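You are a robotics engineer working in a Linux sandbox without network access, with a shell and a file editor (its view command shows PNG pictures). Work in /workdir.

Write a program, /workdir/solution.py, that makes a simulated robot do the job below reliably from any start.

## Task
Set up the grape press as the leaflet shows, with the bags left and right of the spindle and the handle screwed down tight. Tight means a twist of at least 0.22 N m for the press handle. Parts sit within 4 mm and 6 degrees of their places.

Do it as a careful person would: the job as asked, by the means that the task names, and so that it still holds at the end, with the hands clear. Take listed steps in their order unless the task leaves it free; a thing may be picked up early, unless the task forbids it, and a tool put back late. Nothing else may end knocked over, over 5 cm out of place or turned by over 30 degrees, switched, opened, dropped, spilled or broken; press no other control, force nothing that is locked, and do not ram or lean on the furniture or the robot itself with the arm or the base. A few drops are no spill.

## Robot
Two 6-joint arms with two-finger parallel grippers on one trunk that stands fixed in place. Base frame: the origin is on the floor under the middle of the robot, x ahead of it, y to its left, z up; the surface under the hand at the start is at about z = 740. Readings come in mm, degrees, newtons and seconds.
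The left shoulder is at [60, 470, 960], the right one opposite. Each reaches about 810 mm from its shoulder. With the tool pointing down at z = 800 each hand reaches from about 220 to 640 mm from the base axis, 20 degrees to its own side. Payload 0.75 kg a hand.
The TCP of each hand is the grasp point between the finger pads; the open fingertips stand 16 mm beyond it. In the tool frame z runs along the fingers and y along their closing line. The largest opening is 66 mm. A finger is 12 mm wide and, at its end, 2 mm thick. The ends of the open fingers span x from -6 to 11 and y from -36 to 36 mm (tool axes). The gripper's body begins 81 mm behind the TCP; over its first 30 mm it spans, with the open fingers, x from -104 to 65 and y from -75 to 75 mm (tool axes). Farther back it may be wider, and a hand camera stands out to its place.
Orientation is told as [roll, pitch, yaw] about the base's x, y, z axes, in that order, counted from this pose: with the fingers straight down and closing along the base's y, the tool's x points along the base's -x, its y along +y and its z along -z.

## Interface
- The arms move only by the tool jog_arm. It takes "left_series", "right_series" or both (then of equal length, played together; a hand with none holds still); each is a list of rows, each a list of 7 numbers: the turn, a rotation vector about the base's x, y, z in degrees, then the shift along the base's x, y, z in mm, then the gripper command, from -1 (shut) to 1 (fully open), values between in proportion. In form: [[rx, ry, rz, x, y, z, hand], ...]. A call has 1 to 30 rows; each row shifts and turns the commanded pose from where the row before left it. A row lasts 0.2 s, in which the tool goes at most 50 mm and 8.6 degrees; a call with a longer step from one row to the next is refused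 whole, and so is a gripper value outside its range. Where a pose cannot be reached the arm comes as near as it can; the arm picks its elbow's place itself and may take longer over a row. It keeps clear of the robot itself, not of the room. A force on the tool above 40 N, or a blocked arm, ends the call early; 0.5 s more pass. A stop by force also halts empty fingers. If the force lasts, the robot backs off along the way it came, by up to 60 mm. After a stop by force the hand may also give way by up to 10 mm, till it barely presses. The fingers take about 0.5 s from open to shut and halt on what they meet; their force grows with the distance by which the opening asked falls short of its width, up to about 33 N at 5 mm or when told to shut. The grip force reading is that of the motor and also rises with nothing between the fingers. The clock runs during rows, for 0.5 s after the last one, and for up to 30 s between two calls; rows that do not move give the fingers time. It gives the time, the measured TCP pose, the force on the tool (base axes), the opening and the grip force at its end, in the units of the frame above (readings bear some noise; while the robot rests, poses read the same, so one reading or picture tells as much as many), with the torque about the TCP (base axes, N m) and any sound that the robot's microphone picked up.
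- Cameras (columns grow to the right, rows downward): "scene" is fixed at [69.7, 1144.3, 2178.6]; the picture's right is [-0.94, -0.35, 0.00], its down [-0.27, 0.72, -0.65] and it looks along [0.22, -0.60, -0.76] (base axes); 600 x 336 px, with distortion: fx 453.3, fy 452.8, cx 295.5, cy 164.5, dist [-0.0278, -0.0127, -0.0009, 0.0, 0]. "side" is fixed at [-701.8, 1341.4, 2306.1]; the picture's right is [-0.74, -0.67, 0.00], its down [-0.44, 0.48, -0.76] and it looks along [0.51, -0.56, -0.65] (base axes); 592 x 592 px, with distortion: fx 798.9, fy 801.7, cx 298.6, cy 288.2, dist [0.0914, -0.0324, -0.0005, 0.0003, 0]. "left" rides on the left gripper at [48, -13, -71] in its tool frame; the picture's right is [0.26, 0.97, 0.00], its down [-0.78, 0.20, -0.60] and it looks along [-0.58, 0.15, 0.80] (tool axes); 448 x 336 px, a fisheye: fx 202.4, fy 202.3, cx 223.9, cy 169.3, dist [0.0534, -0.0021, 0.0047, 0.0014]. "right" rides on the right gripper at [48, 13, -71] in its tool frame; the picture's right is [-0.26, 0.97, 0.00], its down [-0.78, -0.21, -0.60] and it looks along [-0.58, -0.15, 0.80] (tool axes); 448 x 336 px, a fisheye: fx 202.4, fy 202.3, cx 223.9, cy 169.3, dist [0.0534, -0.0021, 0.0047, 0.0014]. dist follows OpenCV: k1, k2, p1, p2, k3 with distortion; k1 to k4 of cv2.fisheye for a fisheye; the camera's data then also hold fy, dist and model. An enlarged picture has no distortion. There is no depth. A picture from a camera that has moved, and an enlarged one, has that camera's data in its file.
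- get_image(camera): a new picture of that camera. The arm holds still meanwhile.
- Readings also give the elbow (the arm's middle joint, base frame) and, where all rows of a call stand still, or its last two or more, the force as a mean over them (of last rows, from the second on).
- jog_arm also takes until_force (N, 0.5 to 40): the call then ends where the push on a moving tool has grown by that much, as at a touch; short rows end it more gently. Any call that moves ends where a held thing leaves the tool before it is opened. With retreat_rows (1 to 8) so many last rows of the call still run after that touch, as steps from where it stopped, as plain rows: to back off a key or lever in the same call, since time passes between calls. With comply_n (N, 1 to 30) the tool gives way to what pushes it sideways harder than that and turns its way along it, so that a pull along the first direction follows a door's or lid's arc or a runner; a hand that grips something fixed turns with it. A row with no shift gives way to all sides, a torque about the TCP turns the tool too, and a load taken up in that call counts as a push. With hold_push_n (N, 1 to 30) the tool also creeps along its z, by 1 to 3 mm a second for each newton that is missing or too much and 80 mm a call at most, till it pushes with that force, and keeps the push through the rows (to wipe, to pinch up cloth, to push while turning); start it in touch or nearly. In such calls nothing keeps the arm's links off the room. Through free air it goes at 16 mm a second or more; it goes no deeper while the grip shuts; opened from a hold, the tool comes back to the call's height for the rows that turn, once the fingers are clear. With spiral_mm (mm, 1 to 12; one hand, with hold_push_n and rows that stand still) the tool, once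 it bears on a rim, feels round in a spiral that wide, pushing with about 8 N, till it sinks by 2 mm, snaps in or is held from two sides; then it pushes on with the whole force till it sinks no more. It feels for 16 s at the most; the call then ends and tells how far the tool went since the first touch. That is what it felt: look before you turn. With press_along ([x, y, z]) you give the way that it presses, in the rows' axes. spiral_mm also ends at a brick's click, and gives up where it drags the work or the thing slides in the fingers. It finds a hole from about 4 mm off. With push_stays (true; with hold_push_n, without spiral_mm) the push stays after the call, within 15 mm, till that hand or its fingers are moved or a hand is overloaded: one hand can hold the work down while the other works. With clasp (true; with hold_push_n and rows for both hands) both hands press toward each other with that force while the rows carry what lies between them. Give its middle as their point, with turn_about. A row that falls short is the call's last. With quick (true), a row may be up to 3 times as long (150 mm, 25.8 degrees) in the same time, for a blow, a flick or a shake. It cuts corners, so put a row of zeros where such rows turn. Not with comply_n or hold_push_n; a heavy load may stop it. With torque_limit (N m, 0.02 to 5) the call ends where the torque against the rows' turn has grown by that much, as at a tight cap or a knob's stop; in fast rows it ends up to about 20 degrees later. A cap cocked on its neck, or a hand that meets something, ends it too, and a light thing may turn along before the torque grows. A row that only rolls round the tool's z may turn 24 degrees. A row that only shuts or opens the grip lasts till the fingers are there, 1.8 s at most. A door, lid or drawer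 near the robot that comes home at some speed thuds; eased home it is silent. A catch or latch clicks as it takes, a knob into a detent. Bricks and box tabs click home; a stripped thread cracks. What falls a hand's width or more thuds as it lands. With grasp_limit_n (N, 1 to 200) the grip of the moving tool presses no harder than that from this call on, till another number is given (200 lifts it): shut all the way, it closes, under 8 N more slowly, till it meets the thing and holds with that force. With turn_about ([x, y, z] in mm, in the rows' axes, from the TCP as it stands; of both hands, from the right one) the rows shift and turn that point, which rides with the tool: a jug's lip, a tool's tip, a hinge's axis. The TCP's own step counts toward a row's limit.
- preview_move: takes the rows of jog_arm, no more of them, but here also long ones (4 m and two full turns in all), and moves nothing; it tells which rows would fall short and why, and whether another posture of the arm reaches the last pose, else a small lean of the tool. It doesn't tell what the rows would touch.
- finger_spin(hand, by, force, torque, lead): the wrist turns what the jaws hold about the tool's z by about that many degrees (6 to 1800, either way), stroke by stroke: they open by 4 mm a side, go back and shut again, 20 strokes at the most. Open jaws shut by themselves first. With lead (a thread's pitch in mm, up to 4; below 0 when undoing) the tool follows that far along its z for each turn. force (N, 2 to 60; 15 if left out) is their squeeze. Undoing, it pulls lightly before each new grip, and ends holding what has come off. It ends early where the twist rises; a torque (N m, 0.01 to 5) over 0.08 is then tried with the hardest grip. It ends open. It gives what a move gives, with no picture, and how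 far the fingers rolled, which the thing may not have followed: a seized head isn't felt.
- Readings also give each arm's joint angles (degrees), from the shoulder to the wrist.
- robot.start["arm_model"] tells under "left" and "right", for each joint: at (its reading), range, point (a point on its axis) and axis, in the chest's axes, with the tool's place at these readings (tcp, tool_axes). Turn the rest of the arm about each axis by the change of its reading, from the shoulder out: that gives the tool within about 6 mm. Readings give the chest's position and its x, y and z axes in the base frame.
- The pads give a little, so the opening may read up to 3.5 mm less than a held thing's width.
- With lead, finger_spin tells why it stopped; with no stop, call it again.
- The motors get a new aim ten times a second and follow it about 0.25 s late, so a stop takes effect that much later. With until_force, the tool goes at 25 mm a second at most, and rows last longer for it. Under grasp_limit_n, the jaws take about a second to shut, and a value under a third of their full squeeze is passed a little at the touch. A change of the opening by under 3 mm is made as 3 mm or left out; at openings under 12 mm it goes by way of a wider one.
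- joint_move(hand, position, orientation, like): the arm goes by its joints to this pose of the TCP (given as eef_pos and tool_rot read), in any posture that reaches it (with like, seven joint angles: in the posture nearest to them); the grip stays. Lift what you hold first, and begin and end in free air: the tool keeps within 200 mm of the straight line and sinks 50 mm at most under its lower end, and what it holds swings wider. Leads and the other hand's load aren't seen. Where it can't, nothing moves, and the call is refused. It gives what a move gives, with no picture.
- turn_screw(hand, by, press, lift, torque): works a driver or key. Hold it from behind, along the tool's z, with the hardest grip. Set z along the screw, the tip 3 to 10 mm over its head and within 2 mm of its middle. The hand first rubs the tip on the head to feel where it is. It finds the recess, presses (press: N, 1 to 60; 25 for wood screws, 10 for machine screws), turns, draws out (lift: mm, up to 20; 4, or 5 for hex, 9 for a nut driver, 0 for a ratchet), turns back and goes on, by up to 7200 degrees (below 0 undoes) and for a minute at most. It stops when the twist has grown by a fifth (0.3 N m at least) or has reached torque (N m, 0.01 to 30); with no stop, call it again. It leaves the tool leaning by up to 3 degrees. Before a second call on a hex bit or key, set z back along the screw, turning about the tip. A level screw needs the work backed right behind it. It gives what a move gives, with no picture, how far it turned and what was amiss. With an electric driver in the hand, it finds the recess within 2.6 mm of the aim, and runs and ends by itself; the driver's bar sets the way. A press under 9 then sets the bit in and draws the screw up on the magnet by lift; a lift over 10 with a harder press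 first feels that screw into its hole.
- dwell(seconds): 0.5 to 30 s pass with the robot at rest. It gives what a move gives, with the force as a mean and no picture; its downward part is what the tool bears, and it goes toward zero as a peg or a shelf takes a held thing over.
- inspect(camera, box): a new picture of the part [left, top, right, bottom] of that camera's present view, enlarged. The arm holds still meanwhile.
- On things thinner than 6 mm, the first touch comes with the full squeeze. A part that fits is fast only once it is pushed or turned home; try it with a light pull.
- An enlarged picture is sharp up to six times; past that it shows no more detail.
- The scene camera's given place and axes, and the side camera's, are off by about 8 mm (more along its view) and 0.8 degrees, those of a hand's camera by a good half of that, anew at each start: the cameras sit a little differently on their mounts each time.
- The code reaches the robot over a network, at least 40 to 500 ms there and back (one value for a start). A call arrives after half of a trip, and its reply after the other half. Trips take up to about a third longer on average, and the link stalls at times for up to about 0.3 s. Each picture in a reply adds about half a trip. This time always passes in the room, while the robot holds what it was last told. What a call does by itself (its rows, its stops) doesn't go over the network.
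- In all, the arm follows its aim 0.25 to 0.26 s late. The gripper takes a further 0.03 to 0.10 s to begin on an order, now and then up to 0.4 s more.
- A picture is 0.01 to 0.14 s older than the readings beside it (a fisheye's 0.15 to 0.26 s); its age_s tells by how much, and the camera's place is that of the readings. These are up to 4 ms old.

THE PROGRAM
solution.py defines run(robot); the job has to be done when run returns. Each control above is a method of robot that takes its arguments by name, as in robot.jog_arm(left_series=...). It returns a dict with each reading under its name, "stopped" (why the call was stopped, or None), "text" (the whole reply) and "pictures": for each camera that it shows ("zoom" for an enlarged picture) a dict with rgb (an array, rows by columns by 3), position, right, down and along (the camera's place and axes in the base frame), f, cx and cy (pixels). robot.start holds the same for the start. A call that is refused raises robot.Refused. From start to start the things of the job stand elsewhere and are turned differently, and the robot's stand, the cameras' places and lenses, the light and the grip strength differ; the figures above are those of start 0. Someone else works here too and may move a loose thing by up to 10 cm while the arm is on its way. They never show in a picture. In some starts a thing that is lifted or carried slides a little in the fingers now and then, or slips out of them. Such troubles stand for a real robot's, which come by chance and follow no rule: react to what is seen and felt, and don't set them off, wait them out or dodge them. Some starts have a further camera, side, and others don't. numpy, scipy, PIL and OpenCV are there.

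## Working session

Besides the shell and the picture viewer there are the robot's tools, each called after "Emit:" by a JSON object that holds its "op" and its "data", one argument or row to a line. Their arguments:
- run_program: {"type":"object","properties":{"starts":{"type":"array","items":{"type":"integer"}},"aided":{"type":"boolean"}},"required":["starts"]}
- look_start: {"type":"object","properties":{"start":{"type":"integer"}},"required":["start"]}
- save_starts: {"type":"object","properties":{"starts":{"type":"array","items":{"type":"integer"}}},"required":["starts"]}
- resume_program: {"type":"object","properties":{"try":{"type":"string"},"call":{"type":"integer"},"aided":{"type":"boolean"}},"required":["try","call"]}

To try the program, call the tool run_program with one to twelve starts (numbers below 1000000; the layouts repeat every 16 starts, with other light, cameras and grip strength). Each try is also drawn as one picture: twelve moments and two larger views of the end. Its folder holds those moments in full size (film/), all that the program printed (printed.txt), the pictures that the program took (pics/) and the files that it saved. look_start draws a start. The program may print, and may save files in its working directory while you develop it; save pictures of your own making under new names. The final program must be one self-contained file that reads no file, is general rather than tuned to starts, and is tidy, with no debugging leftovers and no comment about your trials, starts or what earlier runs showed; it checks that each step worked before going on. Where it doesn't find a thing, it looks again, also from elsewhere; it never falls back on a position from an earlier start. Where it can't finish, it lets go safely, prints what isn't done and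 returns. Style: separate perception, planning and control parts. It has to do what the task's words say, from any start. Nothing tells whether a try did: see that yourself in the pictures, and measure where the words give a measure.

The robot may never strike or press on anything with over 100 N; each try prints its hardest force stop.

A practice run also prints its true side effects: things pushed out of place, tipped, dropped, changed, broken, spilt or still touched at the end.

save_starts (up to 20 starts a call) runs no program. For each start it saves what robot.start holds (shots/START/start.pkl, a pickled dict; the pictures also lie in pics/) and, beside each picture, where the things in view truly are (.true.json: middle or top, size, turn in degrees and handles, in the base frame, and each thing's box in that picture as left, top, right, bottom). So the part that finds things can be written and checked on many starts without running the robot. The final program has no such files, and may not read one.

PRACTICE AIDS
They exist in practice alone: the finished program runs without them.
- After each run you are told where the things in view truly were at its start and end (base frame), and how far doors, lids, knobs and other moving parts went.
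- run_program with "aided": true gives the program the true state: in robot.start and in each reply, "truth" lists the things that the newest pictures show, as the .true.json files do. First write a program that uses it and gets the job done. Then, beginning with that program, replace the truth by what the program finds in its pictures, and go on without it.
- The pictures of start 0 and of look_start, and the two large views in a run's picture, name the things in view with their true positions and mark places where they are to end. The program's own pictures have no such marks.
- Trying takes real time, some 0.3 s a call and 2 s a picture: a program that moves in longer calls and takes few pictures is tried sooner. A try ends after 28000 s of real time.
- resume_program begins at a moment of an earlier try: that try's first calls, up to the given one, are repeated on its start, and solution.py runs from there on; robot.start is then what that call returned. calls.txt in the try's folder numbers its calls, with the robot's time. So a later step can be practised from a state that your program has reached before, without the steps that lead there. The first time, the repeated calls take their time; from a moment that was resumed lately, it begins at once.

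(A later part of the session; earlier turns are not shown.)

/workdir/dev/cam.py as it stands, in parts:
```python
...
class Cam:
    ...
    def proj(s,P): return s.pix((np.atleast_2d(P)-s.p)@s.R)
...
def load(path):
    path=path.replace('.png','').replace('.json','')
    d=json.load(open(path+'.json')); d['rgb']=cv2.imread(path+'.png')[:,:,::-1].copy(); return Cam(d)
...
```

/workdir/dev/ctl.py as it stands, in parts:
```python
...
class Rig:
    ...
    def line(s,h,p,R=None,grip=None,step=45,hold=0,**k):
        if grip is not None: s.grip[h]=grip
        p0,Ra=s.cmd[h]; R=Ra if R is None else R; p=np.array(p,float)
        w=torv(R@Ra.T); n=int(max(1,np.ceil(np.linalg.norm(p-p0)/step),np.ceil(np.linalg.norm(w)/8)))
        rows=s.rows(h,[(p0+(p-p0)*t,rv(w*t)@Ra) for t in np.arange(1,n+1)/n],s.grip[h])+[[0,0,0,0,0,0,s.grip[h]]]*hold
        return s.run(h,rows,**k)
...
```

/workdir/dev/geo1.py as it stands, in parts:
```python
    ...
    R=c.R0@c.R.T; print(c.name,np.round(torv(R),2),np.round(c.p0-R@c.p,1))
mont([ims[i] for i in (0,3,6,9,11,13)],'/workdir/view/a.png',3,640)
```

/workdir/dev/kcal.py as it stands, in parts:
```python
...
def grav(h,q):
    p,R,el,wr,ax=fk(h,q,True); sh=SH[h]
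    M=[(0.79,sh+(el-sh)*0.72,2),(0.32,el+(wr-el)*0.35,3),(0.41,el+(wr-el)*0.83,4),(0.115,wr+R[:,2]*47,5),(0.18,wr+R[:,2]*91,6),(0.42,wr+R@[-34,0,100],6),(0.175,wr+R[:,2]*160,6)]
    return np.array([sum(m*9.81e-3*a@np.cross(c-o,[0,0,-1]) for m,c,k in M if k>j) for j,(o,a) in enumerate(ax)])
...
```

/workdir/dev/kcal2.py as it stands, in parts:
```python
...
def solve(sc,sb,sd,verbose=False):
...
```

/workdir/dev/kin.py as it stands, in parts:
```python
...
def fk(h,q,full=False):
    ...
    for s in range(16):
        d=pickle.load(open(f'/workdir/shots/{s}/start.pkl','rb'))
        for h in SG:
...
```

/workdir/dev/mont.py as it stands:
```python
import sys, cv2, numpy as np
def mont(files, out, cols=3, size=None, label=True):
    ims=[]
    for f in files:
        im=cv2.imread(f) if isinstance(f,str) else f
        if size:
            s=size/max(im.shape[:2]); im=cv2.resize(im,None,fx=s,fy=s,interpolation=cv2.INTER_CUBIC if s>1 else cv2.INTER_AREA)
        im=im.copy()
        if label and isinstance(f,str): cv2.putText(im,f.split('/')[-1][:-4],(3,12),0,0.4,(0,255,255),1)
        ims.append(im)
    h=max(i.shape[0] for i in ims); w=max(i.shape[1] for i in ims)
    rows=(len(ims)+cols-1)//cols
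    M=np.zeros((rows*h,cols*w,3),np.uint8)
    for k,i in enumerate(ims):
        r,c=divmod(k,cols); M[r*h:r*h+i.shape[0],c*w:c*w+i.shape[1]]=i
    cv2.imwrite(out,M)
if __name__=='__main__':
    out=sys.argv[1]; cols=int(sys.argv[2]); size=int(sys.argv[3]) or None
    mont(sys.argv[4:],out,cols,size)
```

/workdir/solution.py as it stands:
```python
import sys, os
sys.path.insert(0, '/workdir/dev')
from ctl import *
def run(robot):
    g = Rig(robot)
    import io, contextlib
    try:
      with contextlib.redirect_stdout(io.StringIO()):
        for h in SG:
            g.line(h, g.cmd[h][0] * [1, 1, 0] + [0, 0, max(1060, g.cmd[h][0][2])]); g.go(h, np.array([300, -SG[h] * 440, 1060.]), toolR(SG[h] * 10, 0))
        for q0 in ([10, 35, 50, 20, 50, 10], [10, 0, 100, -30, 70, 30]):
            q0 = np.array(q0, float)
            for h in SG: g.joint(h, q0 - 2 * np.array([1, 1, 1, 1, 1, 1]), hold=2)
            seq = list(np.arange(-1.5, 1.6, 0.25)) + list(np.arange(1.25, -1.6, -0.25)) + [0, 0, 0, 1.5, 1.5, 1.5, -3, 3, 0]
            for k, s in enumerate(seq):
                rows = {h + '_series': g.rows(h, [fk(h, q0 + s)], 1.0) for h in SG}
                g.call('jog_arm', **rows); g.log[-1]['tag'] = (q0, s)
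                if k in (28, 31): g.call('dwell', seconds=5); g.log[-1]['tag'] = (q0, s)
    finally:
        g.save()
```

```bash
mkdir -p /workdir/src; cd /workdir
cat > src/10_geometry.py <<'E'
"""Sets up the grape press: bags, staves, hoop, board, spacers, washer, handle.

Units are millimetres and degrees, poses are 4x4 matrices in the robot's base frame.
The file has five parts: models, perception, planning, control and the task itself.
"""
import copy
import itertools

import cv2
import numpy as np
from scipy.spatial import ConvexHull
from scipy.spatial.transform import Rotation


# ======================================================================================
# Geometry
# ======================================================================================

UP = np.array([0.0, 0.0, 1.0])


def turn(axis, angle):
    """Rotation (or a stack of them) about coordinate axis 0, 1 or 2, as a pose."""
    angle = np.radians(angle)
    i, j = (axis + 1) % 3, (axis + 2) % 3
    pose = np.tile(np.eye(4), np.shape(angle) + (1, 1))
    pose[..., i, i] = pose[..., j, j] = np.cos(angle)
    pose[..., j, i] = np.sin(angle)
    pose[..., i, j] = -np.sin(angle)
    return pose


def shift(x=0.0, y=0.0, z=0.0):
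    pose = np.eye(4)
    pose[:3, 3] = x, y, z
    return pose


def screw(step):
    """Pose from a rotation vector and a shift."""
    pose = shift(*step[3:6])
    pose[:3, :3] = cv2.Rodrigues(np.radians(np.asarray(step[:3], float)))[0]
    return pose


def rotation_vector(matrix):
    return Rotation.from_matrix(matrix[..., :3, :3]).as_rotvec(degrees=True)


def inverse(pose):
    result = np.eye(4)
    result[:3, :3] = pose[:3, :3].T
    result[:3, 3] = -pose[:3, :3].T @ pose[:3, 3]
    return result


def apply(pose, points):
    """Points carried by a pose, or by each of a stack of poses."""
    points = np.asarray(points, float)
    origin = pose[..., :3, 3] if points.ndim == 1 else pose[..., None, :3, 3]
    return points @ np.swapaxes(pose[..., :3, :3], -1, -2) + origin


def unit(vector):
    return vector / (np.linalg.norm(vector, axis=-1, keepdims=True) + 1e-12)


def angle_between(a, b):
    return np.degrees(np.arccos(np.clip(np.sum(unit(a) * unit(b), -1), -1, 1)))


def wrap(angle, period=360.0):
    return (angle + period / 2) % period - period / 2


def heading(vector):
    return np.degrees(np.arctan2(vector[..., 1], vector[..., 0]))


def polar(radius, azimuth, z=0.0):
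    azimuth = np.radians(azimuth)
    return np.stack(np.broadcast_arrays(radius * np.cos(azimuth), radius * np.sin(azimuth), z), -1)


def robust_fit(residuals, start, robust_rows, scale, iterations=3):
    """Gauss-Newton; the first robust_rows residuals lose weight beyond scale."""
    x = np.array(start, float)
    for _ in range(iterations):
        r = residuals(x)
        jacobian = np.array([(residuals(x + 1e-3 * e) - r) / 1e-3 for e in np.eye(len(x))]).T
        weight = np.ones(len(r))
        weight[:robust_rows] = 1 / (1 + (r[:robust_rows] / scale) ** 2)
        normal = jacobian.T @ (jacobian * weight[:, None]) + 1e-9 * np.eye(len(x))
        x -= np.linalg.solve(normal, jacobian.T @ (weight * r))
    return x


class Solid:
    """A convex body, given by its corners."""

    def __init__(self, corners):
        self.corners = np.array(corners, float)
        self.hull = ConvexHull(self.corners)
        self.planes = np.unique(np.round(self.hull.equations, 5), axis=0)

    def surface(self, spacing):
        """Points about spacing apart that cover the body's faces and include its corners."""
        points = [self.corners]
        for a, b, c in self.corners[self.hull.simplices]:
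            n = int(np.ceil(2 * max(np.linalg.norm([b - a, c - a, c - b], axis=1)) / spacing))
            s, t = np.array([(i, j) for i in range(n + 1) for j in range(n + 1 - i)]).T / n
            points.append(a + np.outer(s, b - a) + np.outer(t, c - a))
        points = np.vstack(points)
        first = np.unique(np.floor(points / spacing), axis=0, return_index=True)[1]
        return points[np.union1d(first, np.arange(len(self.corners)))]

    def blocks(self, eye, points, grow=0.0):
        """Which of the points this body, grown on all sides, hides from the eye."""
        normals, offsets = self.planes[:, :3], self.planes[:, 3] - grow
        at_eye = normals @ eye + offsets
        slope = (points - eye) @ normals.T
        slope[np.abs(slope) < 1e-9] = 1e-9
        crossing = -at_eye / slope
        enter = np.where(slope < 0, crossing, 0).max(1)
        leave = np.where(slope > 0, crossing, 1).min(1)
        return np.maximum(enter, 0) < np.minimum(leave, 1)


def box(x, y, z):
    return Solid(list(itertools.product(x, y, z)))


def prism(outline, low, high):
    return Solid([(x, y, z) for x, y in np.asarray(outline)[:, :2] for z in (low, high)])


def cylinder(radius, low, high, sides=20):
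    return prism(polar(radius, np.arange(sides) * 360 / sides), low, high)
E
cat > src/20_robot_model.py <<'E'


# ======================================================================================
# Model of the robot
# ======================================================================================

HANDS = ("left", "right")
OTHER = {"left": "right", "right": "left"}
MIRROR = {"left": -1.0, "right": 1.0}
SHOULDER = {"left": np.array([60.0, 470.0, 960.0]), "right": np.array([60.0, -470.0, 960.0])}
UPPER_ARM = np.array([59.55, 0.0, 300.0])
FOREARM = 300.0
HAND_LENGTH = 199.7
MAX_OPENING = 66.0
# Working ranges: short of the stops, of the stretched elbow and of the straight wrist.
JOINT_LOW = np.array([-60.0, -70.0, 26.0, -160.0, 16.0, -166.0])
JOINT_HIGH = np.array([125.0, 64.0, 150.0, 160.0, 117.0, 166.0])
TOOL_DOWN = np.diag([-1.0, 1.0, -1.0, 1.0])
CAMERA_ON_TOOL = {"left": np.array([48.0, -13.0, -71.0]), "right": np.array([48.0, 13.0, -71.0])}


def arm_frames(hand, joints):
    """Frames after each of the six joints, and the tool's; joints may be a stack."""
    q, mirror = np.asarray(joints, float), MIRROR[hand]
    waist = shift(*SHOULDER[hand]) @ turn(2, mirror * q[..., 0])
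    upper = waist @ turn(1, q[..., 1])
    fore = upper @ shift(*UPPER_ARM) @ turn(1, q[..., 2] - 90)
    roll = fore @ shift(FOREARM) @ turn(0, mirror * q[..., 3])
    wrist = roll @ turn(1, q[..., 4])
    flange = wrist @ turn(0, mirror * q[..., 5])
    return waist, upper, fore, roll, wrist, flange, flange @ shift(HAND_LENGTH) @ turn(1, 90)


def tool_pose(hand, joints):
    return arm_frames(hand, joints)[-1]


def solve_joints(hand, pose):
    """Joint angles for a tool pose or a stack of them; a stretched elbow if out of reach."""
    mirror = MIRROR[hand]
    wrist = pose[..., :3, 3] - HAND_LENGTH * pose[..., :3, 2] - SHOULDER[hand]
    upper, crank = np.linalg.norm(UPPER_ARM), np.degrees(np.arctan2(UPPER_ARM[0], UPPER_ARM[2]))
    bend = np.arccos(np.clip(((wrist ** 2).sum(-1) - upper ** 2 - FOREARM ** 2) / (2 * upper * FOREARM), -1, 1))
    lean = (np.arctan2(np.hypot(wrist[..., 0], wrist[..., 1]), wrist[..., 2])
            - np.arctan2(FOREARM * np.sin(bend), upper + FOREARM * np.cos(bend)))
    waist, shoulder, elbow = heading(wrist), np.degrees(lean) - crank, np.degrees(bend) + crank
    m = turn(1, 90 - shoulder - elbow) @ turn(2, -waist) @ pose @ turn(1, -90)
    roll = np.degrees(np.arctan2(m[..., 1, 0], -m[..., 2, 0]))
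    pitch = np.degrees(np.arccos(np.clip(m[..., 0, 0], -1, 1)))
    spin = np.degrees(np.arctan2(m[..., 0, 1], m[..., 0, 2]))
    return np.stack([mirror * waist, shoulder, elbow, mirror * roll, pitch, mirror * spin], -1)


def joint_room(joints):
    """Degrees left to the nearest end of a working range; negative beyond it."""
    return np.minimum(joints - JOINT_LOW, JOINT_HIGH - joints).min(-1)


def gravity_torques(hand, joints):
    """Torque of the arm's own weight on each joint, in N m."""
    waist, upper, fore, roll, wrist, flange, _ = arm_frames(hand, joints)
    masses = [(1, 0.79, apply(upper, 0.72 * UPPER_ARM)), (2, 0.32, apply(fore, [105, 0, 0])),
              (3, 0.41, apply(fore, [249, 0, 0])), (4, 0.115, apply(wrist, [47, 0, 0])),
              (5, 0.775, apply(flange, [111, 0, 18]))]
    axes = [(waist, 2), (upper, 1), (fore, 1), (roll, 0), (wrist, 1), (flange, 0)]
    torques = []
    for index, (frame, axis) in enumerate(axes):
        lever = sum(mass * (place - frame[..., :3, 3]) for link, mass, place in masses if link >= index)
        sense = 1.0 if axis == 1 else MIRROR[hand]
        torques.append(9.81e-3 * sense * np.sum(frame[..., :3, axis] * np.cross(lever, -UP), -1))
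    return np.stack(torques, -1)


def finger(side):
    """One finger of the shut gripper in the tool frame."""
    sections = [(16, -4, 7, 0, 2), (-43, -27, 23, 3, 24), (-80, -29, 28, 5, 26)]
    return Solid([(x, side * y, z) for z, x0, x1, y0, y1 in sections for x in (x0, x1) for y in (y0, y1)])


class GripperShape:
    """The hand's solids and surface points in the tool frame."""

    def __init__(self, hand):
        lens = CAMERA_ON_TOOL[hand][1]
        self.fingers = {side: finger(side) for side in (-1, 1)}
        self.lens_block = box((37, 62), (lens - 10, lens + 10), (-94, -69))
        self.body = [box((-40, 28), (-78, 78), (-112, -80)), box((-110, -40), (-21, 21), (-138, -90)),
                     box((-45, 30), (-32, 32), (-225, -112))]
        parts = [(self.fingers[-1].surface(5), -0.5), (self.fingers[1].surface(5), 0.5),
                 (self.lens_block.surface(6), 0)] + [(solid.surface(11), 0) for solid in self.body]
        self.shut_points = np.vstack([points for points, _ in parts])
        self.travel = np.vstack([np.tile([0, share, 0], (len(points), 1)) for points, share in parts])
        self.sparse = np.unique(np.floor(self.shut_points / 18), axis=0, return_index=True)[1]

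    def points(self, opening):
        return self.shut_points + opening * self.travel

    def solids(self, pose, opening):
        placed = [(solid, pose @ shift(y=side * opening / 2)) for side, solid in self.fingers.items()]
        return placed + [(solid, pose) for solid in self.body]


GRIPPER = {hand: GripperShape(hand) for hand in HANDS}
FOREARM_SOLID = box((-30, FOREARM + 25), (-32, 32), (-28, 28))
FOREARM_POINTS = FOREARM_SOLID.surface(28)
UPPER_ARM_SOLID = box((-30, 90), (-35, 35), (-30, 330))
E
cat > dev/build.py <<'E'
import glob,sys
def source(): return ''.join(open(f).read() for f in sorted(glob.glob('/workdir/src/[0-9]*.py')))
def write(path): open(path,'w').write(source())
if __name__=='__main__':
    write('/workdir/dev/lib.py')
    if 'final' in sys.argv: write('/workdir/solution.py')
E
python3 dev/build.py; cd dev; python3 - <<'E'
import time; t=time.time()
from lib import *
print(time.time()-t)
import kin, kcal
rng=np.random.default_rng(0)
for h in HANDS:
    q=rng.uniform(JOINT_LOW,JOINT_HIGH,(5,6)); T=tool_pose(h,q)
    for a,b in zip(q,T):
        p,R=kin.fk(h,a); print(np.abs(p-b[:3,3]).max().round(6),np.abs(R-b[:3,:3]).max().round(6),np.abs(solve_joints(h,b)-a).max().round(5),np.round(gravity_torques(h,a)-kcal.grav(h,a),2))
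print(len(GRIPPER['left'].shut_points),len(GRIPPER['left'].sparse),len(FOREARM_POINTS))
import pickle
d=pickle.load(open('/workdir/shots/0/start.pkl','rb')); print(d['arm_model']['left']['range'], d.keys())
E
```

```text
0.300020694732666
0.0 0.0 180.14147 [-0.  0.  0. -0. -0. -0.]
0.0 0.0 0.0 [-0.  0.  0.  0. -0.  0.]
0.0 0.0 184.67462 [-0. -0. -0. -0. -0.  0.]
0.0 0.0 0.0 [-0.  0.  0. -0. -0. -0.]
0.0 0.0 0.0 [-0. -0. -0.  0.  0.  0.]
0.0 0.0 0.0 [ 0.  0.  0.  0. -0.  0.]
0.0 0.0 0.0 [ 0.  0.  0.  0.  0. -0.]
0.0 0.0 0.0 [ 0. -0. -0.  0.  0. -0.]
0.0 0.0 0.0 [ 0.  0.  0. -0.  0. -0.]
0.0 0.0 233.4506 [ 0.  0.  0.  0. -0.  0.]
1813 315 156
[[-175.0, 175.0], [-104.0, 70.0], [0.0, 0.0], [2.0, 178.0], [-175.0, 175.0], [-105.0, 126.0], [-175.0, 175.0]] dict_keys(['stopped', 'text', 'time_s', 'left_eef_pos', 'left_tool_rot', 'left_force', 'left_moment', 'left_grip_width', 'left_finger_force', 'left_joint angles', 'left_elbow', 'right_eef_pos', 'right_tool_rot', 'right_force', 'right_moment', 'right_grip_width', 'right_finger_force', 'right_joint angles', 'right_elbow', 'chest position', 'chest axes', 'pictures', 'arm_model'])
```

```bash
cd /workdir; python3 - <<'E'
import sys; sys.path.insert(0,'dev')
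import json,pickle,numpy as np,cv2
from cam import *
from kin import *
# rack geometry relative to staves + leaflet place: top-down orthophotos from the fixed cameras
L=json.load(open('dev/layouts.json'))
ims=[]
for s in (0,3,7,9,12,14):
    d=pickle.load(open(f'shots/{s}/start.pkl','rb'))
    c=Cam(d['pictures']['side' if 'side' in d['pictures'] else 'scene'])
    X,Y=np.mgrid[1100:100:-2,800:-900:-2]; P=np.c_[X.ravel(),Y.ravel(),np.full(X.size,740)]
    u=c.proj(P).reshape(*X.shape,2).astype(np.float32)
    g=cv2.remap(c.rgb[:,:,::-1].copy(),u[...,0],u[...,1],cv2.INTER_CUBIC)
    b=L[str(s)]['base']
    for x in range(200,1100,100): cv2.line(g,(0,(1100-x)//2),(15,(1100-x)//2),(0,255,0)); cv2.putText(g,str(x),(16,(1100-x)//2),0,.35,(0,255,0))
    for y in range(-800,800,100): cv2.line(g,((800-y)//2,0),((800-y)//2,15),(0,255,0)); cv2.putText(g,str(y),((800-y)//2-8,26),0,.3,(0,255,0))
    cv2.circle(g,(int(800-b[1])//2,int(1100-b[0])//2),53,(255,255,0)); cv2.putText(g,str(s),(800,480),0,.7,(0,255,255))
    ims.append(g)
from mont import mont
mont(ims,'view/a.png',2)
E
```

```text
(no output)
```

View /workdir/view/a.png

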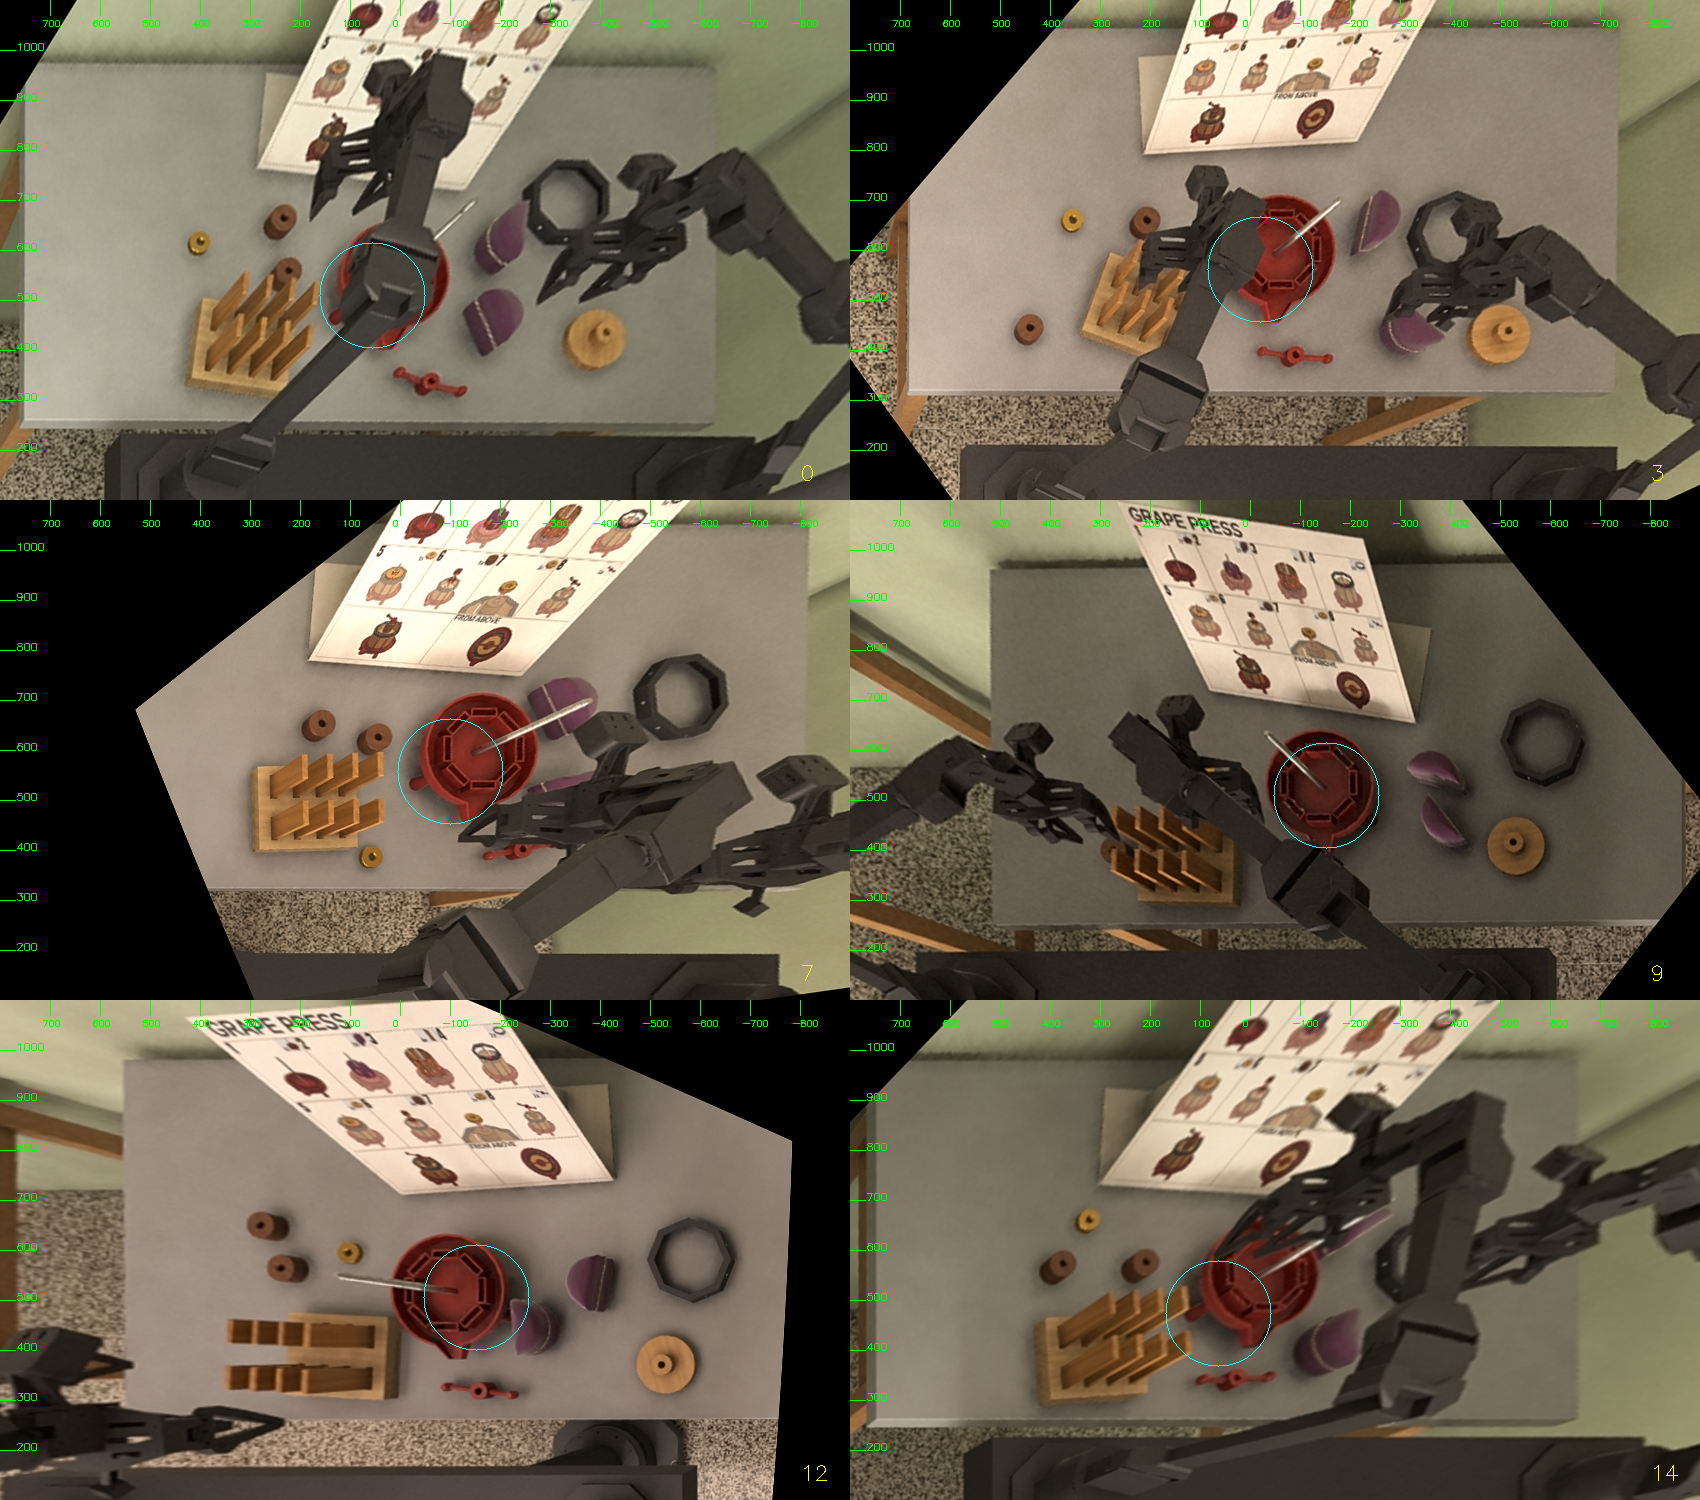

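```bash
cd /workdir
cat > src/30_parts.py <<'E'


# ======================================================================================
# Models of the press and its parts
# ======================================================================================

TABLE_Z = 740.0
# Heights in the base's own frame, whose origin lies on the table under the spindle.
DISH_FLOOR, SOCKET_TOP, SPINDLE_TIP = 40.0, 60.0, 223.0
SOCKET_APOTHEM = 67.25
RACK_FLOOR, RACK_TOP = 6.0, 24.0
PAD = np.array([1.5, 0.0, 11.0])  # where the fingertips bear, in the tool frame


def octagon(apothem):
    return polar(apothem / np.cos(np.pi / 8), 22.5 + 45 * np.arange(8))


def rectangle(half_x, half_y):
    return np.array([[half_x, -half_y, 0], [half_x, half_y, 0], [-half_x, half_y, 0], [-half_x, -half_y, 0]])


class Grasp:
    """A way to hold a part: the tool's pose in the part's frame and the width between the pads."""

    def __init__(self, pad, toward, tilt, roll, width, cost=0.0):
        self.pose = shift(*pad) @ turn(2, toward) @ turn(1, -tilt) @ TOOL_DOWN @ turn(2, roll) @ shift(*-PAD)
        self.width, self.tilt, self.roll, self.toward = width, tilt, roll, toward
        self.cost = cost + 0.01 * tilt


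def pad_height(lowest, tilt):
    """Height of the pads when the fingertips' lowest corner is at the given height."""
    return lowest + 5 * np.cos(np.radians(tilt)) + 5.5 * np.sin(np.radians(tilt))


def leanings(most, step=5):
    return itertools.product(range(0, most + 1, step), (0, 180))


class Kind:
    """What is known about a sort of part; its origin is the middle of its underside."""

    def __init__(self, name, solids, grasps=(), symmetry=1, most_drop=0.0, pick_gap=14.0, release_gap=8.0):
        self.name, self.solids, self.grasps = name, solids, list(grasps)
        self.symmetry = symmetry
        self.turns = turn(2, np.arange(symmetry) * 360.0 / symmetry)
        self.most_drop, self.pick_gap, self.release_gap = most_drop, pick_gap, release_gap
        self.corners = np.vstack([solid.corners for solid in solids])
        self.points = np.vstack([solid.surface(14) for solid in solids])
        self.height = self.corners[:, 2].max()
        self.middle = np.array([0, 0, self.height / 2])
        self.radius = np.linalg.norm(self.corners - self.middle, axis=1).max()


def stave_kind():
    grasps = []
    for tilt, roll in leanings(85):
        for depth in (17, 11):
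            shallow = 0.06 * (17 - depth)
            grasps.append(Grasp((0, -6 * np.sin(np.radians(tilt)), 115 - depth), 90, tilt, roll, 10, shallow))
            grasps.append(Grasp((0, 0, 115 - depth), 0, tilt, roll, 42, shallow + 0.3))
    return Kind("stave", [prism(rectangle(5, 21), 0, 115)], grasps, symmetry=2, most_drop=15)


BAG_RADIUS, BAG_CENTRE = 54.0, -31.0
BAG_OUTLINE = polar(BAG_RADIUS, np.linspace(-81.5, 81.5, 15)) + [BAG_CENTRE, 0, 0]


def bag_kind():
    grasps = []
    for (tilt, roll), sense, lowest, aside in itertools.product(leanings(65), (-1, 1), (48, 55), (8, 16)):
        thickness = np.sqrt(BAG_RADIUS ** 2 - aside ** 2) + BAG_CENTRE + 23
        grasps.append(Grasp((thickness / 2 - 23, -sense * aside, pad_height(lowest, tilt)), 90 * sense, tilt, roll,
                            thickness, 0.03 * aside + 0.08 * (lowest - 48)))
    return Kind("bag", [prism(BAG_OUTLINE, 0, 70)], grasps, most_drop=14, pick_gap=18, release_gap=5)


def hoop_kind():
    outer, inner = octagon(76), octagon(60)
    walls = [prism([outer[i - 1], outer[i], inner[i], inner[i - 1]], 0, 22) for i in range(8)]
    grasps = [Grasp((68, 0, pad_height(3, tilt)), 90 * sense, tilt, roll, 16)
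              for (tilt, roll), sense in itertools.product(leanings(60), (-1, 1))]
    return Kind("hoop", walls, grasps, symmetry=8, most_drop=6, pick_gap=18)


def round_kind(name, layers, lowest, most_drop):
    """A part turned about its bore, from (radius, bottom, top) layers; it is held by the top one."""
    grasps = [Grasp((0, 0, pad_height(lowest, tilt)), 0, tilt, roll, 2 * layers[-1][0]) for tilt, roll in leanings(60)]
    return Kind(name, [cylinder(*layer) for layer in layers], grasps, symmetry=24, most_drop=most_drop)


def handle_kind():
    solids = [cylinder(16, 0, 24), box((-60, 60), (-5.5, 5.5), (12.5, 23.5)),
              box((-73, -56), (-9, 9), (9, 27)), box((56, 73), (-9, 9), (9, 27))]
    grasps = [Grasp((0, 0, pad_height(5, tilt)), 0, tilt, roll, 32) for tilt, roll in leanings(60)]
    return Kind("handle", solids, grasps, symmetry=2)


STAVE, BAG, HOOP, HANDLE = stave_kind(), bag_kind(), hoop_kind(), handle_kind()
BOARD = round_kind("board", [(57, 0, 12), (20, 12, 30)], lowest=15, most_drop=30)
SPACER = round_kind("spacer", [(26, 0, 24)], lowest=5, most_drop=20)
WASHER = round_kind("washer", [(21, 0, 9)], lowest=1, most_drop=10)
BASE = Kind("base", [cylinder(106, 0, 56), prism(octagon(76), 56, SOCKET_TOP), box((-130, -95), (-26, 26), (0, 56)),
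                     cylinder(6, SOCKET_TOP, SPINDLE_TIP, sides=8)])
RACK = Kind("rack", [prism(rectangle(96, 76), 0, RACK_TOP)], symmetry=2)
LEAFLET = Kind("leaflet", [box((190, 450), (-290, 290), (0, 60)), box((210, 450), (-290, 290), (0, 330))])

# Where the parts belong, in the base's frame, and where the staves stand in the rack's.
BAG_PLACES = [turn(2, yaw) @ shift(x=-BAG_CENTRE, z=DISH_FLOOR) for yaw in (90, -90)]
SOCKET_PLACES = [turn(2, 45 * i) @ shift(x=SOCKET_APOTHEM, z=DISH_FLOOR) for i in range(8)]
HOOP_PLACE = shift(z=DISH_FLOOR + STAVE.height - 19)
STACK_FLOOR = DISH_FLOOR + BAG.height
RACK_SLOTS = [shift(x, y, RACK_FLOOR) for x in (-66, -22, 22, 66) for y in (-40, 40)]


class Thing:
    """A part as the robot believes it to lie."""

    def __init__(self, kind, pose):
        self.kind, self.pose = kind, pose
        self.in_place = False

    def middle(self):
        return apply(self.pose, self.kind.middle)

    def solids(self):
        return [(solid, self.pose) for solid in self.kind.solids]
E
cat > src/50_planning.py <<'E'


# ======================================================================================
# Planning
# ======================================================================================

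class Relief:
    """Height map of the things on the table, widened by a safety margin."""
    CELL, ORIGIN, SIZE = 1.5, np.array([100.0, -900.0]), (640, 1200)

    def __init__(self, things):
        self.heights = np.full(self.SIZE, TABLE_Z, np.float32)
        bodies = [apply(pose, solid.corners) for thing in things for solid, pose in thing.solids()]
        for corners in sorted(bodies, key=lambda corners: corners[:, 2].max()):
            cells = (corners[:, :2] - self.ORIGIN)[:, ::-1] / self.CELL
            outline = cv2.convexHull(np.round(16 * cells).astype(np.int32))
            cv2.fillConvexPoly(self.heights, outline, float(corners[:, 2].max()), shift=4)
        self.widened = {0: self.heights}

    def depth(self, points, margin):
        """How far the deepest point of each set lies under the surface (negative: above it)."""
        cells = int(round(margin / self.CELL))
        if cells not in self.widened:
            disc = cv2.getStructuringElement(cv2.MORPH_ELLIPSE, (2 * cells + 1,) * 2)
            self.widened[cells] = cv2.dilate(self.heights, disc)
        index = np.clip((points[..., :2] - self.ORIGIN) / self.CELL + 0.5, 0, np.subtract(self.SIZE, 1)).astype(int)
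        return (self.widened[cells][index[..., 0], index[..., 1]] - points[..., 2]).max(-1)


class Option:
    """One hand with one grasp at one pose of a part; drop is how far above it the hand has to let go."""

    def __init__(self, hand, grasp, part_pose, cost, drop):
        self.hand, self.grasp, self.part_pose, self.cost, self.drop = hand, grasp, part_pose, cost, drop

    def tool(self):
        return self.part_pose @ self.grasp.pose


def posture_cost(joints):
    """Grows toward the ends of the joints' ranges, most toward the stretched elbow."""
    return np.maximum(0, 1 - joint_room(joints) / 20) ** 2 + np.maximum(0, 1 - (joints[..., 2] - 26) / 35) ** 2


def hand_options(hand, kind, grasps, poses, relief, gap, most_drop, headroom):
    """For each grasp the best of the part's poses at which this hand can use it, or None."""
    poses = np.array(poses)
    tools = poses[None] @ np.array([grasp.pose for grasp in grasps])[:, None]
    joints = solve_joints(hand, tools)
    raised = solve_joints(hand, shift(z=headroom) @ tools)
    usable = (joint_room(joints) >= 0) & (joint_room(raised) >= -4) & (np.abs(raised - joints).max(-1) < 75)
    postures = posture_cost(joints)
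    options = []
    for index, grasp in enumerate(grasps):
        best = None
        points = GRIPPER[hand].points(min(grasp.width + gap, MAX_OPENING))
        for which in sorted(np.flatnonzero(usable[index]), key=postures[index].__getitem__):
            cost = grasp.cost + postures[index, which]
            if best and cost >= best.cost:
                break
            placed = apply(tools[index, which], points)
            drop = max(0.0, relief.depth(placed, 1.5) + 0.5)
            if drop > most_drop:
                continue
            forearm = apply(arm_frames(hand, joints[index, which])[2], FOREARM_POINTS)
            if relief.depth(forearm, 15) > -10:
                continue
            squeeze = np.clip(relief.depth(placed[len(placed) // 2:], 6) + 8 - drop, 0, 12)
            cost += 0.08 * drop + 0.05 * squeeze
            if not best or cost < best.cost:
                best = Option(hand, grasp, poses[which], cost, drop)
        options.append(best)
    return options


def options(kind, poses, relief, gap, most_drop=0.0, headroom=40.0):
    poses = [pose @ twist for pose in poses for twist in kind.turns]
    return [option for hand in HANDS
            for option in hand_options(hand, kind, kind.grasps, poses, relief, gap, most_drop, headroom)]


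def pick_options(kind, pose, others):
    return options(kind, [pose], Relief(others + [Thing(kind, pose)]), kind.pick_gap)


def best_carry(picks, places):
    """The cheapest pair of options with the same hand and grasp, as (cost, pick, place), or None."""
    pairs = [(pick.cost + place.cost, pick, place) for pick, place in zip(picks, places) if pick and place]
    return min(pairs, key=lambda pair: pair[0], default=None)
E
python3 dev/build.py; cat > dev/offline.py <<'E'
from lib import *
import json,time
L=json.load(open('/workdir/dev/layouts.json'))
BASES=[(510,50),(560,-50),(510,-50),(560,0),(560,-50),(560,-50),(560,0),(560,-100),(510,-100),(510,-150),(510,-50),(560,0),(510,-150),(510,-50),(510,50),(560,-100)]
KN={'stave':STAVE,'hoop':HOOP,'bag':BAG,'board':BOARD,'block':SPACER,'washer':WASHER,'handle':HANDLE}
def truth_things(T):
    out=[]
    for t in T:
        k=KN.get(t['name'].split()[-1])
        if k: out.append(Thing(k,shift(t['centre'][0],t['centre'][1],t['foot_top_z'][0])@turn(2,t['yaw'])))
    return out
def layout(s):
    base=shift(*BASES[s%16],TABLE_Z); th=truth_things(L[str(s%16)]['things'])
    st=[t for t in th if t.kind is STAVE]; c=np.mean([t.pose[:3,3] for t in st],0)
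    rack=shift(c[0],c[1],TABLE_Z)@turn(2,heading(st[0].pose[:3,0]))
    return base,[Thing(BASE,base),Thing(LEAFLET,base),Thing(RACK,rack)]+th
def desc(o): return '-' if o is None else '%s%s t%d r%d w%d d%.0f c%.1f'%(o.hand[0].upper(),'',o.grasp.tilt,o.grasp.roll,o.grasp.width,o.drop,o.cost)
def best(os,f=lambda o:True): return min([o for o in os if o and f(o)],key=lambda o:o.cost,default=None)
E
cd dev; python3 - <<'E'
from offline import *
for s in (0,3,1,7,9):
    base,W=layout(s); print('layout',s,BASES[s])
    W=[t for t in W if t.kind is not BAG]+[Thing(BAG,base@P) for P in BAG_PLACES]
    for i in range(8):
        for name,fill in (('none',[]),('all',[j for j in range(8) if j!=i])):
            t=time.time()
            R=Relief(W+[Thing(STAVE,base@SOCKET_PLACES[j]) for j in fill])
            O=options(STAVE,[base@SOCKET_PLACES[i]],R,8,15)
            print('  ',i*45,name,' | '.join(desc(best(O,lambda o:o.hand==h and o.grasp.width==w)).ljust(25) for h in HANDS for w in (10,42)),round(time.time()-t,2))
E
```

```text
layout 0 (510, 50)
   0 none L t55 r180 w10 d0 c1.0    | L t75 r0 w42 d4 c2.3      | -                         | -                         0.03
   0 all L t50 r0 w10 d6 c1.9      | -                         | -                         | -                         0.03
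   45 none L t20 r0 w10 d0 c0.2      | -                         | -                         | -                         0.02
   45 all L t20 r0 w10 d0 c0.2      | -                         | -                         | -                         0.02
   90 none L t15 r0 w10 d0 c0.1      | L t10 r180 w42 d0 c0.4    | -                         | -                         0.04
   90 all L t15 r0 w10 d0 c0.1      | L t65 r0 w42 d0 c0.9      | -                         | -                         0.04
   135 none L t0 r0 w10 d0 c0.1       | L t0 r0 w42 d0 c0.3       | R t40 r0 w10 d0 c0.5      | -                         0.03
   135 all L t0 r0 w10 d0 c0.1       | L t5 r0 w42 d5 c1.7       | R t40 r0 w10 d1 c1.0      | -                         0.03
   180 none L t15 r0 w10 d0 c0.1      | L t10 r180 w42 d0 c0.4    | R t35 r180 w10 d0 c0.4    | R t50 r180 w42 d0 c1.1    0.05
   180 all L t15 r0 w10 d0 c0.1      | L t55 r0 w42 d0 c0.9      | R t30 r0 w10 d0 c0.5      | R t55 r0 w42 d0 c1.1      0.05
   225 none L t20 r0 w10 d0 c0.2      | -                         | -                         | R t20 r0 w42 d0 c0.5      0.02
   225 all L t20 r0 w10 d0 c0.2      | -                         | -                         | R t15 r0 w42 d4 c2.0      0.02
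   270 none L t50 r180 w10 d0 c0.7    | L t75 r0 w42 d4 c2.5      | R t40 r180 w10 d0 c0.4    | R t40 r180 w42 d0 c0.7    0.04
   270 all L t40 r180 w10 d4 c1.6    | -                         | R t25 r180 w10 d0 c0.8    | R t40 r180 w42 d0 c1.3    0.04
   315 none -                         | L t35 r0 w42 d11 c2.7     | R t40 r0 w10 d0 c0.4      | -                         0.02
   315 all -                         | L t35 r0 w42 d13 c2.8     | R t35 r0 w10 d0 c1.1      | -                         0.02
layout 3 (560, 0)
   0 none -                         | -                         | -                         | -                         0.0
   0 all -                         | -                         | -                         | -                         0.0
   45 none L t40 r0 w10 d0 c0.5      | -                         | -                         | -                         0.02
   45 all L t35 r0 w10 d2 c0.8      | -                         | -                         | -                         0.02
   90 none L t35 r180 w10 d0 c0.4    | L t45 r180 w42 d0 c0.9    | -                         | -                         0.03
   90 all L t30 r0 w10 d0 c0.5      | L t75 r0 w42 d0 c1.3      | -                         | -                         0.03
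   135 none -                         | L t20 r0 w42 d0 c0.5      | R t40 r0 w10 d0 c0.4      | -                         0.02
   135 all -                         | L t40 r0 w42 d0 c1.7      | R t40 r0 w10 d1 c0.9      | -                         0.02
   180 none L t35 r180 w10 d0 c0.4    | L t40 r180 w42 d0 c0.8    | R t35 r180 w10 d0 c0.4    | R t40 r180 w42 d0 c0.8    0.05
   180 all L t25 r180 w10 d0 c0.7    | L t65 r0 w42 d0 c1.0      | R t30 r0 w10 d0 c0.5      | R t65 r0 w42 d0 c1.0      0.04
   225 none L t40 r0 w10 d0 c0.4      | -                         | -                         | R t20 r0 w42 d0 c0.5      0.02
   225 all L t35 r0 w10 d0 c1.0      | -                         | -                         | R t40 r0 w42 d0 c1.7      0.02
   270 none -                         | -                         | R t35 r180 w10 d0 c0.4    | R t45 r180 w42 d0 c0.9    0.03
   270 all -                         | -                         | R t25 r180 w10 d0 c0.7    | R t75 r0 w42 d0 c1.3      0.03
   315 none -                         | -                         | R t40 r0 w10 d0 c0.5      | -                         0.02
   315 all -                         | -                         | R t35 r0 w10 d0 c1.3      | -                         0.02
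layout 1 (560, -50)
   0 none -                         | -                         | -                         | R t75 r0 w42 d4 c2.8      0.02
   0 all -                         | -                         | -                         | -                         0.01
   45 none L t45 r0 w10 d0 c0.8      | -                         | -                         | -                         0.02
   45 all L t45 r0 w10 d4 c1.5      | -                         | -                         | -                         0.02
   90 none L t55 r180 w10 d0 c0.7    | L t60 r180 w42 d0 c1.4    | R t65 r180 w10 d0 c1.4    | R t75 r0 w42 d4 c3.4      0.03
   90 all L t45 r0 w10 d4 c1.5      | L t60 r180 w42 d0 c2.0    | R t55 r0 w10 d9 c2.6      | -                         0.03
   135 none -                         | L t30 r0 w42 d0 c0.6      | R t30 r0 w10 d0 c0.3      | -                         0.02
   135 all -                         | L t35 r0 w42 d1 c1.7      | R t30 r0 w10 d0 c0.3      | -                         0.02
   180 none L t50 r180 w10 d0 c0.7    | L t60 r180 w42 d0 c1.6    | R t25 r180 w10 d0 c0.3    | R t25 r180 w42 d0 c0.6    0.05
   180 all L t40 r180 w10 d4 c1.6    | L t65 r0 w42 d0 c1.7      | R t25 r180 w10 d0 c0.3    | R t65 r0 w42 d0 c0.9      0.04
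   225 none L t50 r0 w10 d0 c0.8      | -                         | R t25 r0 w10 d0 c1.3      | R t10 r0 w42 d0 c0.4      0.02
   225 all L t45 r0 w10 d4 c2.0      | -                         | R t25 r0 w10 d0 c1.3      | R t35 r0 w42 d0 c1.4      0.02
   270 none -                         | -                         | R t20 r180 w10 d0 c0.2    | R t35 r180 w42 d0 c0.7    0.03
   270 all -                         | -                         | R t20 r180 w10 d0 c0.2    | R t65 r0 w42 d0 c1.0      0.03
   315 none -                         | -                         | R t35 r0 w10 d0 c0.4      | -                         0.02
   315 all -                         | -                         | R t30 r0 w10 d0 c0.7      | -                         0.02
layout 7 (560, -100)
   0 none -                         | -                         | -                         | R t75 r0 w42 d4 c2.4      0.02
   0 all -                         | -                         | -                         | -                         0.01
   45 none L t55 r0 w10 d0 c1.3      | -                         | -                         | R t75 r0 w42 d4 c2.7      0.02
   45 all L t55 r0 w10 d9 c2.4      | -                         | -                         | R t35 r0 w42 d13 c3.0     0.02
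   90 none L t70 r180 w10 d0 c2.3    | -                         | R t45 r180 w10 d0 c0.6    | R t75 r0 w42 d4 c2.8      0.03
   90 all L t65 r0 w10 d13 c3.4     | -                         | R t40 r0 w10 d4 c1.0      | -                         0.02
   135 none -                         | L t40 r0 w42 d0 c0.8      | R t20 r0 w10 d0 c0.2      | -                         0.02
   135 all -                         | L t40 r0 w42 d0 c1.4      | R t20 r0 w10 d0 c0.2      | -                         0.02
   180 none L t65 r180 w10 d0 c1.3    | -                         | R t15 r0 w10 d0 c0.1      | R t10 r180 w42 d0 c0.4    0.04
   180 all L t55 r180 w10 d11 c2.8   | -                         | R t15 r0 w10 d0 c0.1      | R t65 r0 w42 d0 c0.9      0.04
   225 none L t80 r0 w10 d0 c1.5      | -                         | R t15 r180 w10 d0 c0.2    | R t5 r0 w42 d0 c0.4       0.04
   225 all L t60 r180 w10 d14 c3.0   | -                         | R t15 r180 w10 d0 c0.2    | R t5 r0 w42 d5 c1.7       0.03
   270 none -                         | -                         | R t15 r180 w10 d0 c0.2    | R t20 r180 w42 d0 c0.5    0.04
   270 all -                         | -                         | R t15 r180 w10 d0 c0.2    | R t40 r0 w42 d0 c1.3      0.04
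   315 none -                         | -                         | R t25 r0 w10 d0 c0.3      | -                         0.03
   315 all -                         | -                         | R t25 r0 w10 d0 c0.3      | -                         0.02
layout 9 (510, -150)
   0 none -                         | -                         | R t35 r180 w10 d0 c0.4    | R t10 r180 w42 d0 c1.2    0.03
   0 all -                         | -                         | R t25 r180 w10 d0 c0.5    | R t20 r180 w42 d10 c2.0   0.03
   45 none L t55 r0 w10 d0 c1.4      | -                         | -                         | R t70 r0 w42 d2 c2.4      0.02
   45 all L t55 r0 w10 d9 c2.5      | -                         | -                         | R t15 r0 w42 d14 c2.7     0.02
   90 none -                         | L t65 r180 w42 d0 c1.8    | R t15 r180 w10 d0 c0.2    | R t10 r180 w42 d0 c0.9    0.03
   90 all -                         | L t65 r0 w42 d0 c1.8      | R t15 r180 w10 d0 c0.2    | R t20 r180 w42 d10 c2.0   0.03
   135 none -                         | L t45 r0 w42 d0 c0.8      | R t0 r0 w10 d0 c0.1       | R t0 r0 w42 d0 c0.3       0.03
   135 all -                         | L t80 r0 w42 d0 c1.6      | R t0 r0 w10 d0 c0.1       | R t50 r0 w42 d0 c1.6      0.04
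   180 none L t65 r180 w10 d0 c1.3    | -                         | R t0 r0 w10 d0 c0.1       | R t0 r0 w42 d0 c0.3       0.04
   180 all L t60 r180 w10 d14 c2.8   | -                         | R t0 r0 w10 d0 c0.1       | R t85 r180 w42 d0 c1.1    0.04
   225 none L t75 r180 w10 d0 c2.3    | -                         | R t0 r0 w10 d0 c0.1       | R t0 r0 w42 d0 c0.3       0.04
   225 all -                         | -                         | R t0 r0 w10 d0 c0.1       | R t0 r0 w42 d6 c1.6       0.04
   270 none -                         | -                         | R t0 r0 w10 d0 c0.1       | R t0 r0 w42 d0 c0.3       0.04
   270 all -                         | -                         | R t0 r0 w10 d0 c0.1       | R t75 r0 w42 d0 c1.1      0.04
   315 none -                         | -                         | R t15 r0 w10 d0 c0.1      | R t5 r180 w42 d0 c0.6     0.03
   315 all -                         | -                         | R t15 r0 w10 d0 c0.1      | R t5 r180 w42 d7 c1.9     0.03
```

```bash
cd /workdir/dev; python3 - <<'E'
from offline import *
np.set_printoptions(precision=1,suppress=True)
base,W=layout(3)
W=[t for t in W if t.kind is not BAG]+[Thing(BAG,base@P) for P in BAG_PLACES]; R=Relief(W)
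for g in STAVE.grasps:
    if g.width==42 and g.tilt>=65 and g.roll==0:
        T=base@SOCKET_PLACES[0]@g.pose
        print(g.tilt,T[:3,3],solve_joints('right',T),solve_joints('right',shift(z=40)@T),R.depth(apply(T,GRIPPER['right'].points(50)),1.5))
E
```

```text
65 [617.9   0.  884. ] [ 51.3  72.   23.2 -62.5  52.9  76.9] [ 51.3  70.3  19.1 -58.8  55.8  70.7] 26.822234879782854
65 [617.9   0.  890. ] [ 51.3  71.6  23.  -62.   53.2  76.2] [ 51.3  70.5  17.6 -58.   56.5  69.3] 20.822234879782854
70 [617.4   0.  883.2] [ 51.8  70.5  29.6 -72.4  50.8  86.8] [ 51.8  67.1  28.7 -69.1  52.2  81.6] 23.123968125515603
70 [617.4   0.  889.2] [ 51.8  69.9  29.7 -71.9  51.   86.1] [ 51.8  66.8  28.2 -68.6  52.5  80.7] 17.123968125515603
75 [617.    0.  882.3] [ 52.2  70.6  32.8 -81.5  50.5  95.2] [ 52.2  66.5  33.2 -78.5  51.2  90.6] 9.732988882286918
75 [617.    0.  888.3] [ 52.2  69.9  33.1 -81.1  50.6  94.6] [ 52.2  66.   33.1 -78.   51.3  89.7] 3.732988882286918
80 [616.7   0.  881.4] [ 52.5  71.6  34.3 -89.8  51.4 102.4] [ 52.5  67.   35.7 -87.3  51.5  98.4] 17.689014843884138
80 [616.7   0.  887.4] [ 52.5  70.8  34.6 -89.5  51.4 101.9] [ 52.5  66.4  35.7 -86.8  51.5  97.7] 11.689014843884138
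85 [616.4   0.  880.5] [ 52.7  73.4  34.2 -97.1  53.  108.3] [ 52.7  68.3  36.7 -95.2  52.8 105.1] 25.29731981473799
85 [616.4   0.  886.5] [ 52.7  72.6  34.7 -96.9  53.  107.9] [ 52.7  67.6  36.9 -94.8  52.7 104.5] 19.29731981473799
```

```bash
cd /workdir; cat > solution.py <<'E'
import sys, pickle
sys.path.insert(0, '/workdir/dev')
from lib import *
def rpy(T): return [float(v) for v in Rotation.from_matrix((T@TOOL_DOWN)[:3,:3]).as_euler('xyz',degrees=True)]
def run(robot):
    log=[]; aim={}; rng=np.random.default_rng(1)
    def rec(r,tag,q): log.append((tag,{h:q[h].copy() for h in HANDS},{k:v for k,v in r.items() if k!='pictures'}))
    q={h:np.array([10,0,80,0,70,10.]) for h in HANDS}
    try:
        up={h+'_series':[[0,0,0,0,0,20,1]]*3 for h in HANDS}; robot.jog_arm(**up)
        for h in sorted(HANDS,key=lambda h:-MIRROR[h]*robot.start[h+'_eef_pos'][1],reverse=False):
            T=tool_pose(h,q[h]); r=robot.joint_move(hand=h,position=[float(v) for v in T[:3,3]],orientation=rpy(T),like=[float(v) for v in np.insert(q[h],2,0)]); aim[h]=T
        print(r['text'][:600]); rec(r,'sync',q)
        def go(new,n,hold,tag):
            rows={}
            for h in HANDS:
                out=[]
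                for s in np.arange(1,n+1)/n:
                    T=tool_pose(h,q[h]+(new[h]-q[h])*s); out.append([*map(float,rotation_vector(T@inverse(aim[h]))),*map(float,T[:3,3]-aim[h][:3,3]),1.0]); aim[h]=T
                rows[h+'_series']=out+[[0,0,0,0,0,0,1.0]]*hold; q[h]=new[h]
            r=robot.jog_arm(**rows); rec(r,tag,q)
            if r['stopped']: print(r['stopped'])
        for k in range(9):
            while True:
                c=np.array([rng.uniform(-10,15),rng.uniform(-10,62),rng.uniform(24,100),rng.uniform(-100,100),rng.uniform(25,100),rng.uniform(-100,100)])
                if all(min(tool_pose('left',q['left']+(c-q['left'])*s)[2,3],arm_frames('left',q['left']+(c-q['left'])*s)[3][2,3]-40)>930 and tool_pose('left',q['left']+(c-q['left'])*s)[1,3]>340 for s in np.linspace(0,1,12)): break
            go({h:c.copy() for h in HANDS},28,2,'big'); go(dict(q),1,2,'wait')
            for m in (2,1,.5,.5,1):
                d=rng.choice([-1,1],6)*m
                go({h:q[h]+d for h in HANDS},2,1,'small')
    finally:
        pickle.dump(log,open('log.pkl','wb'))
E
```

```text
(no output)
```

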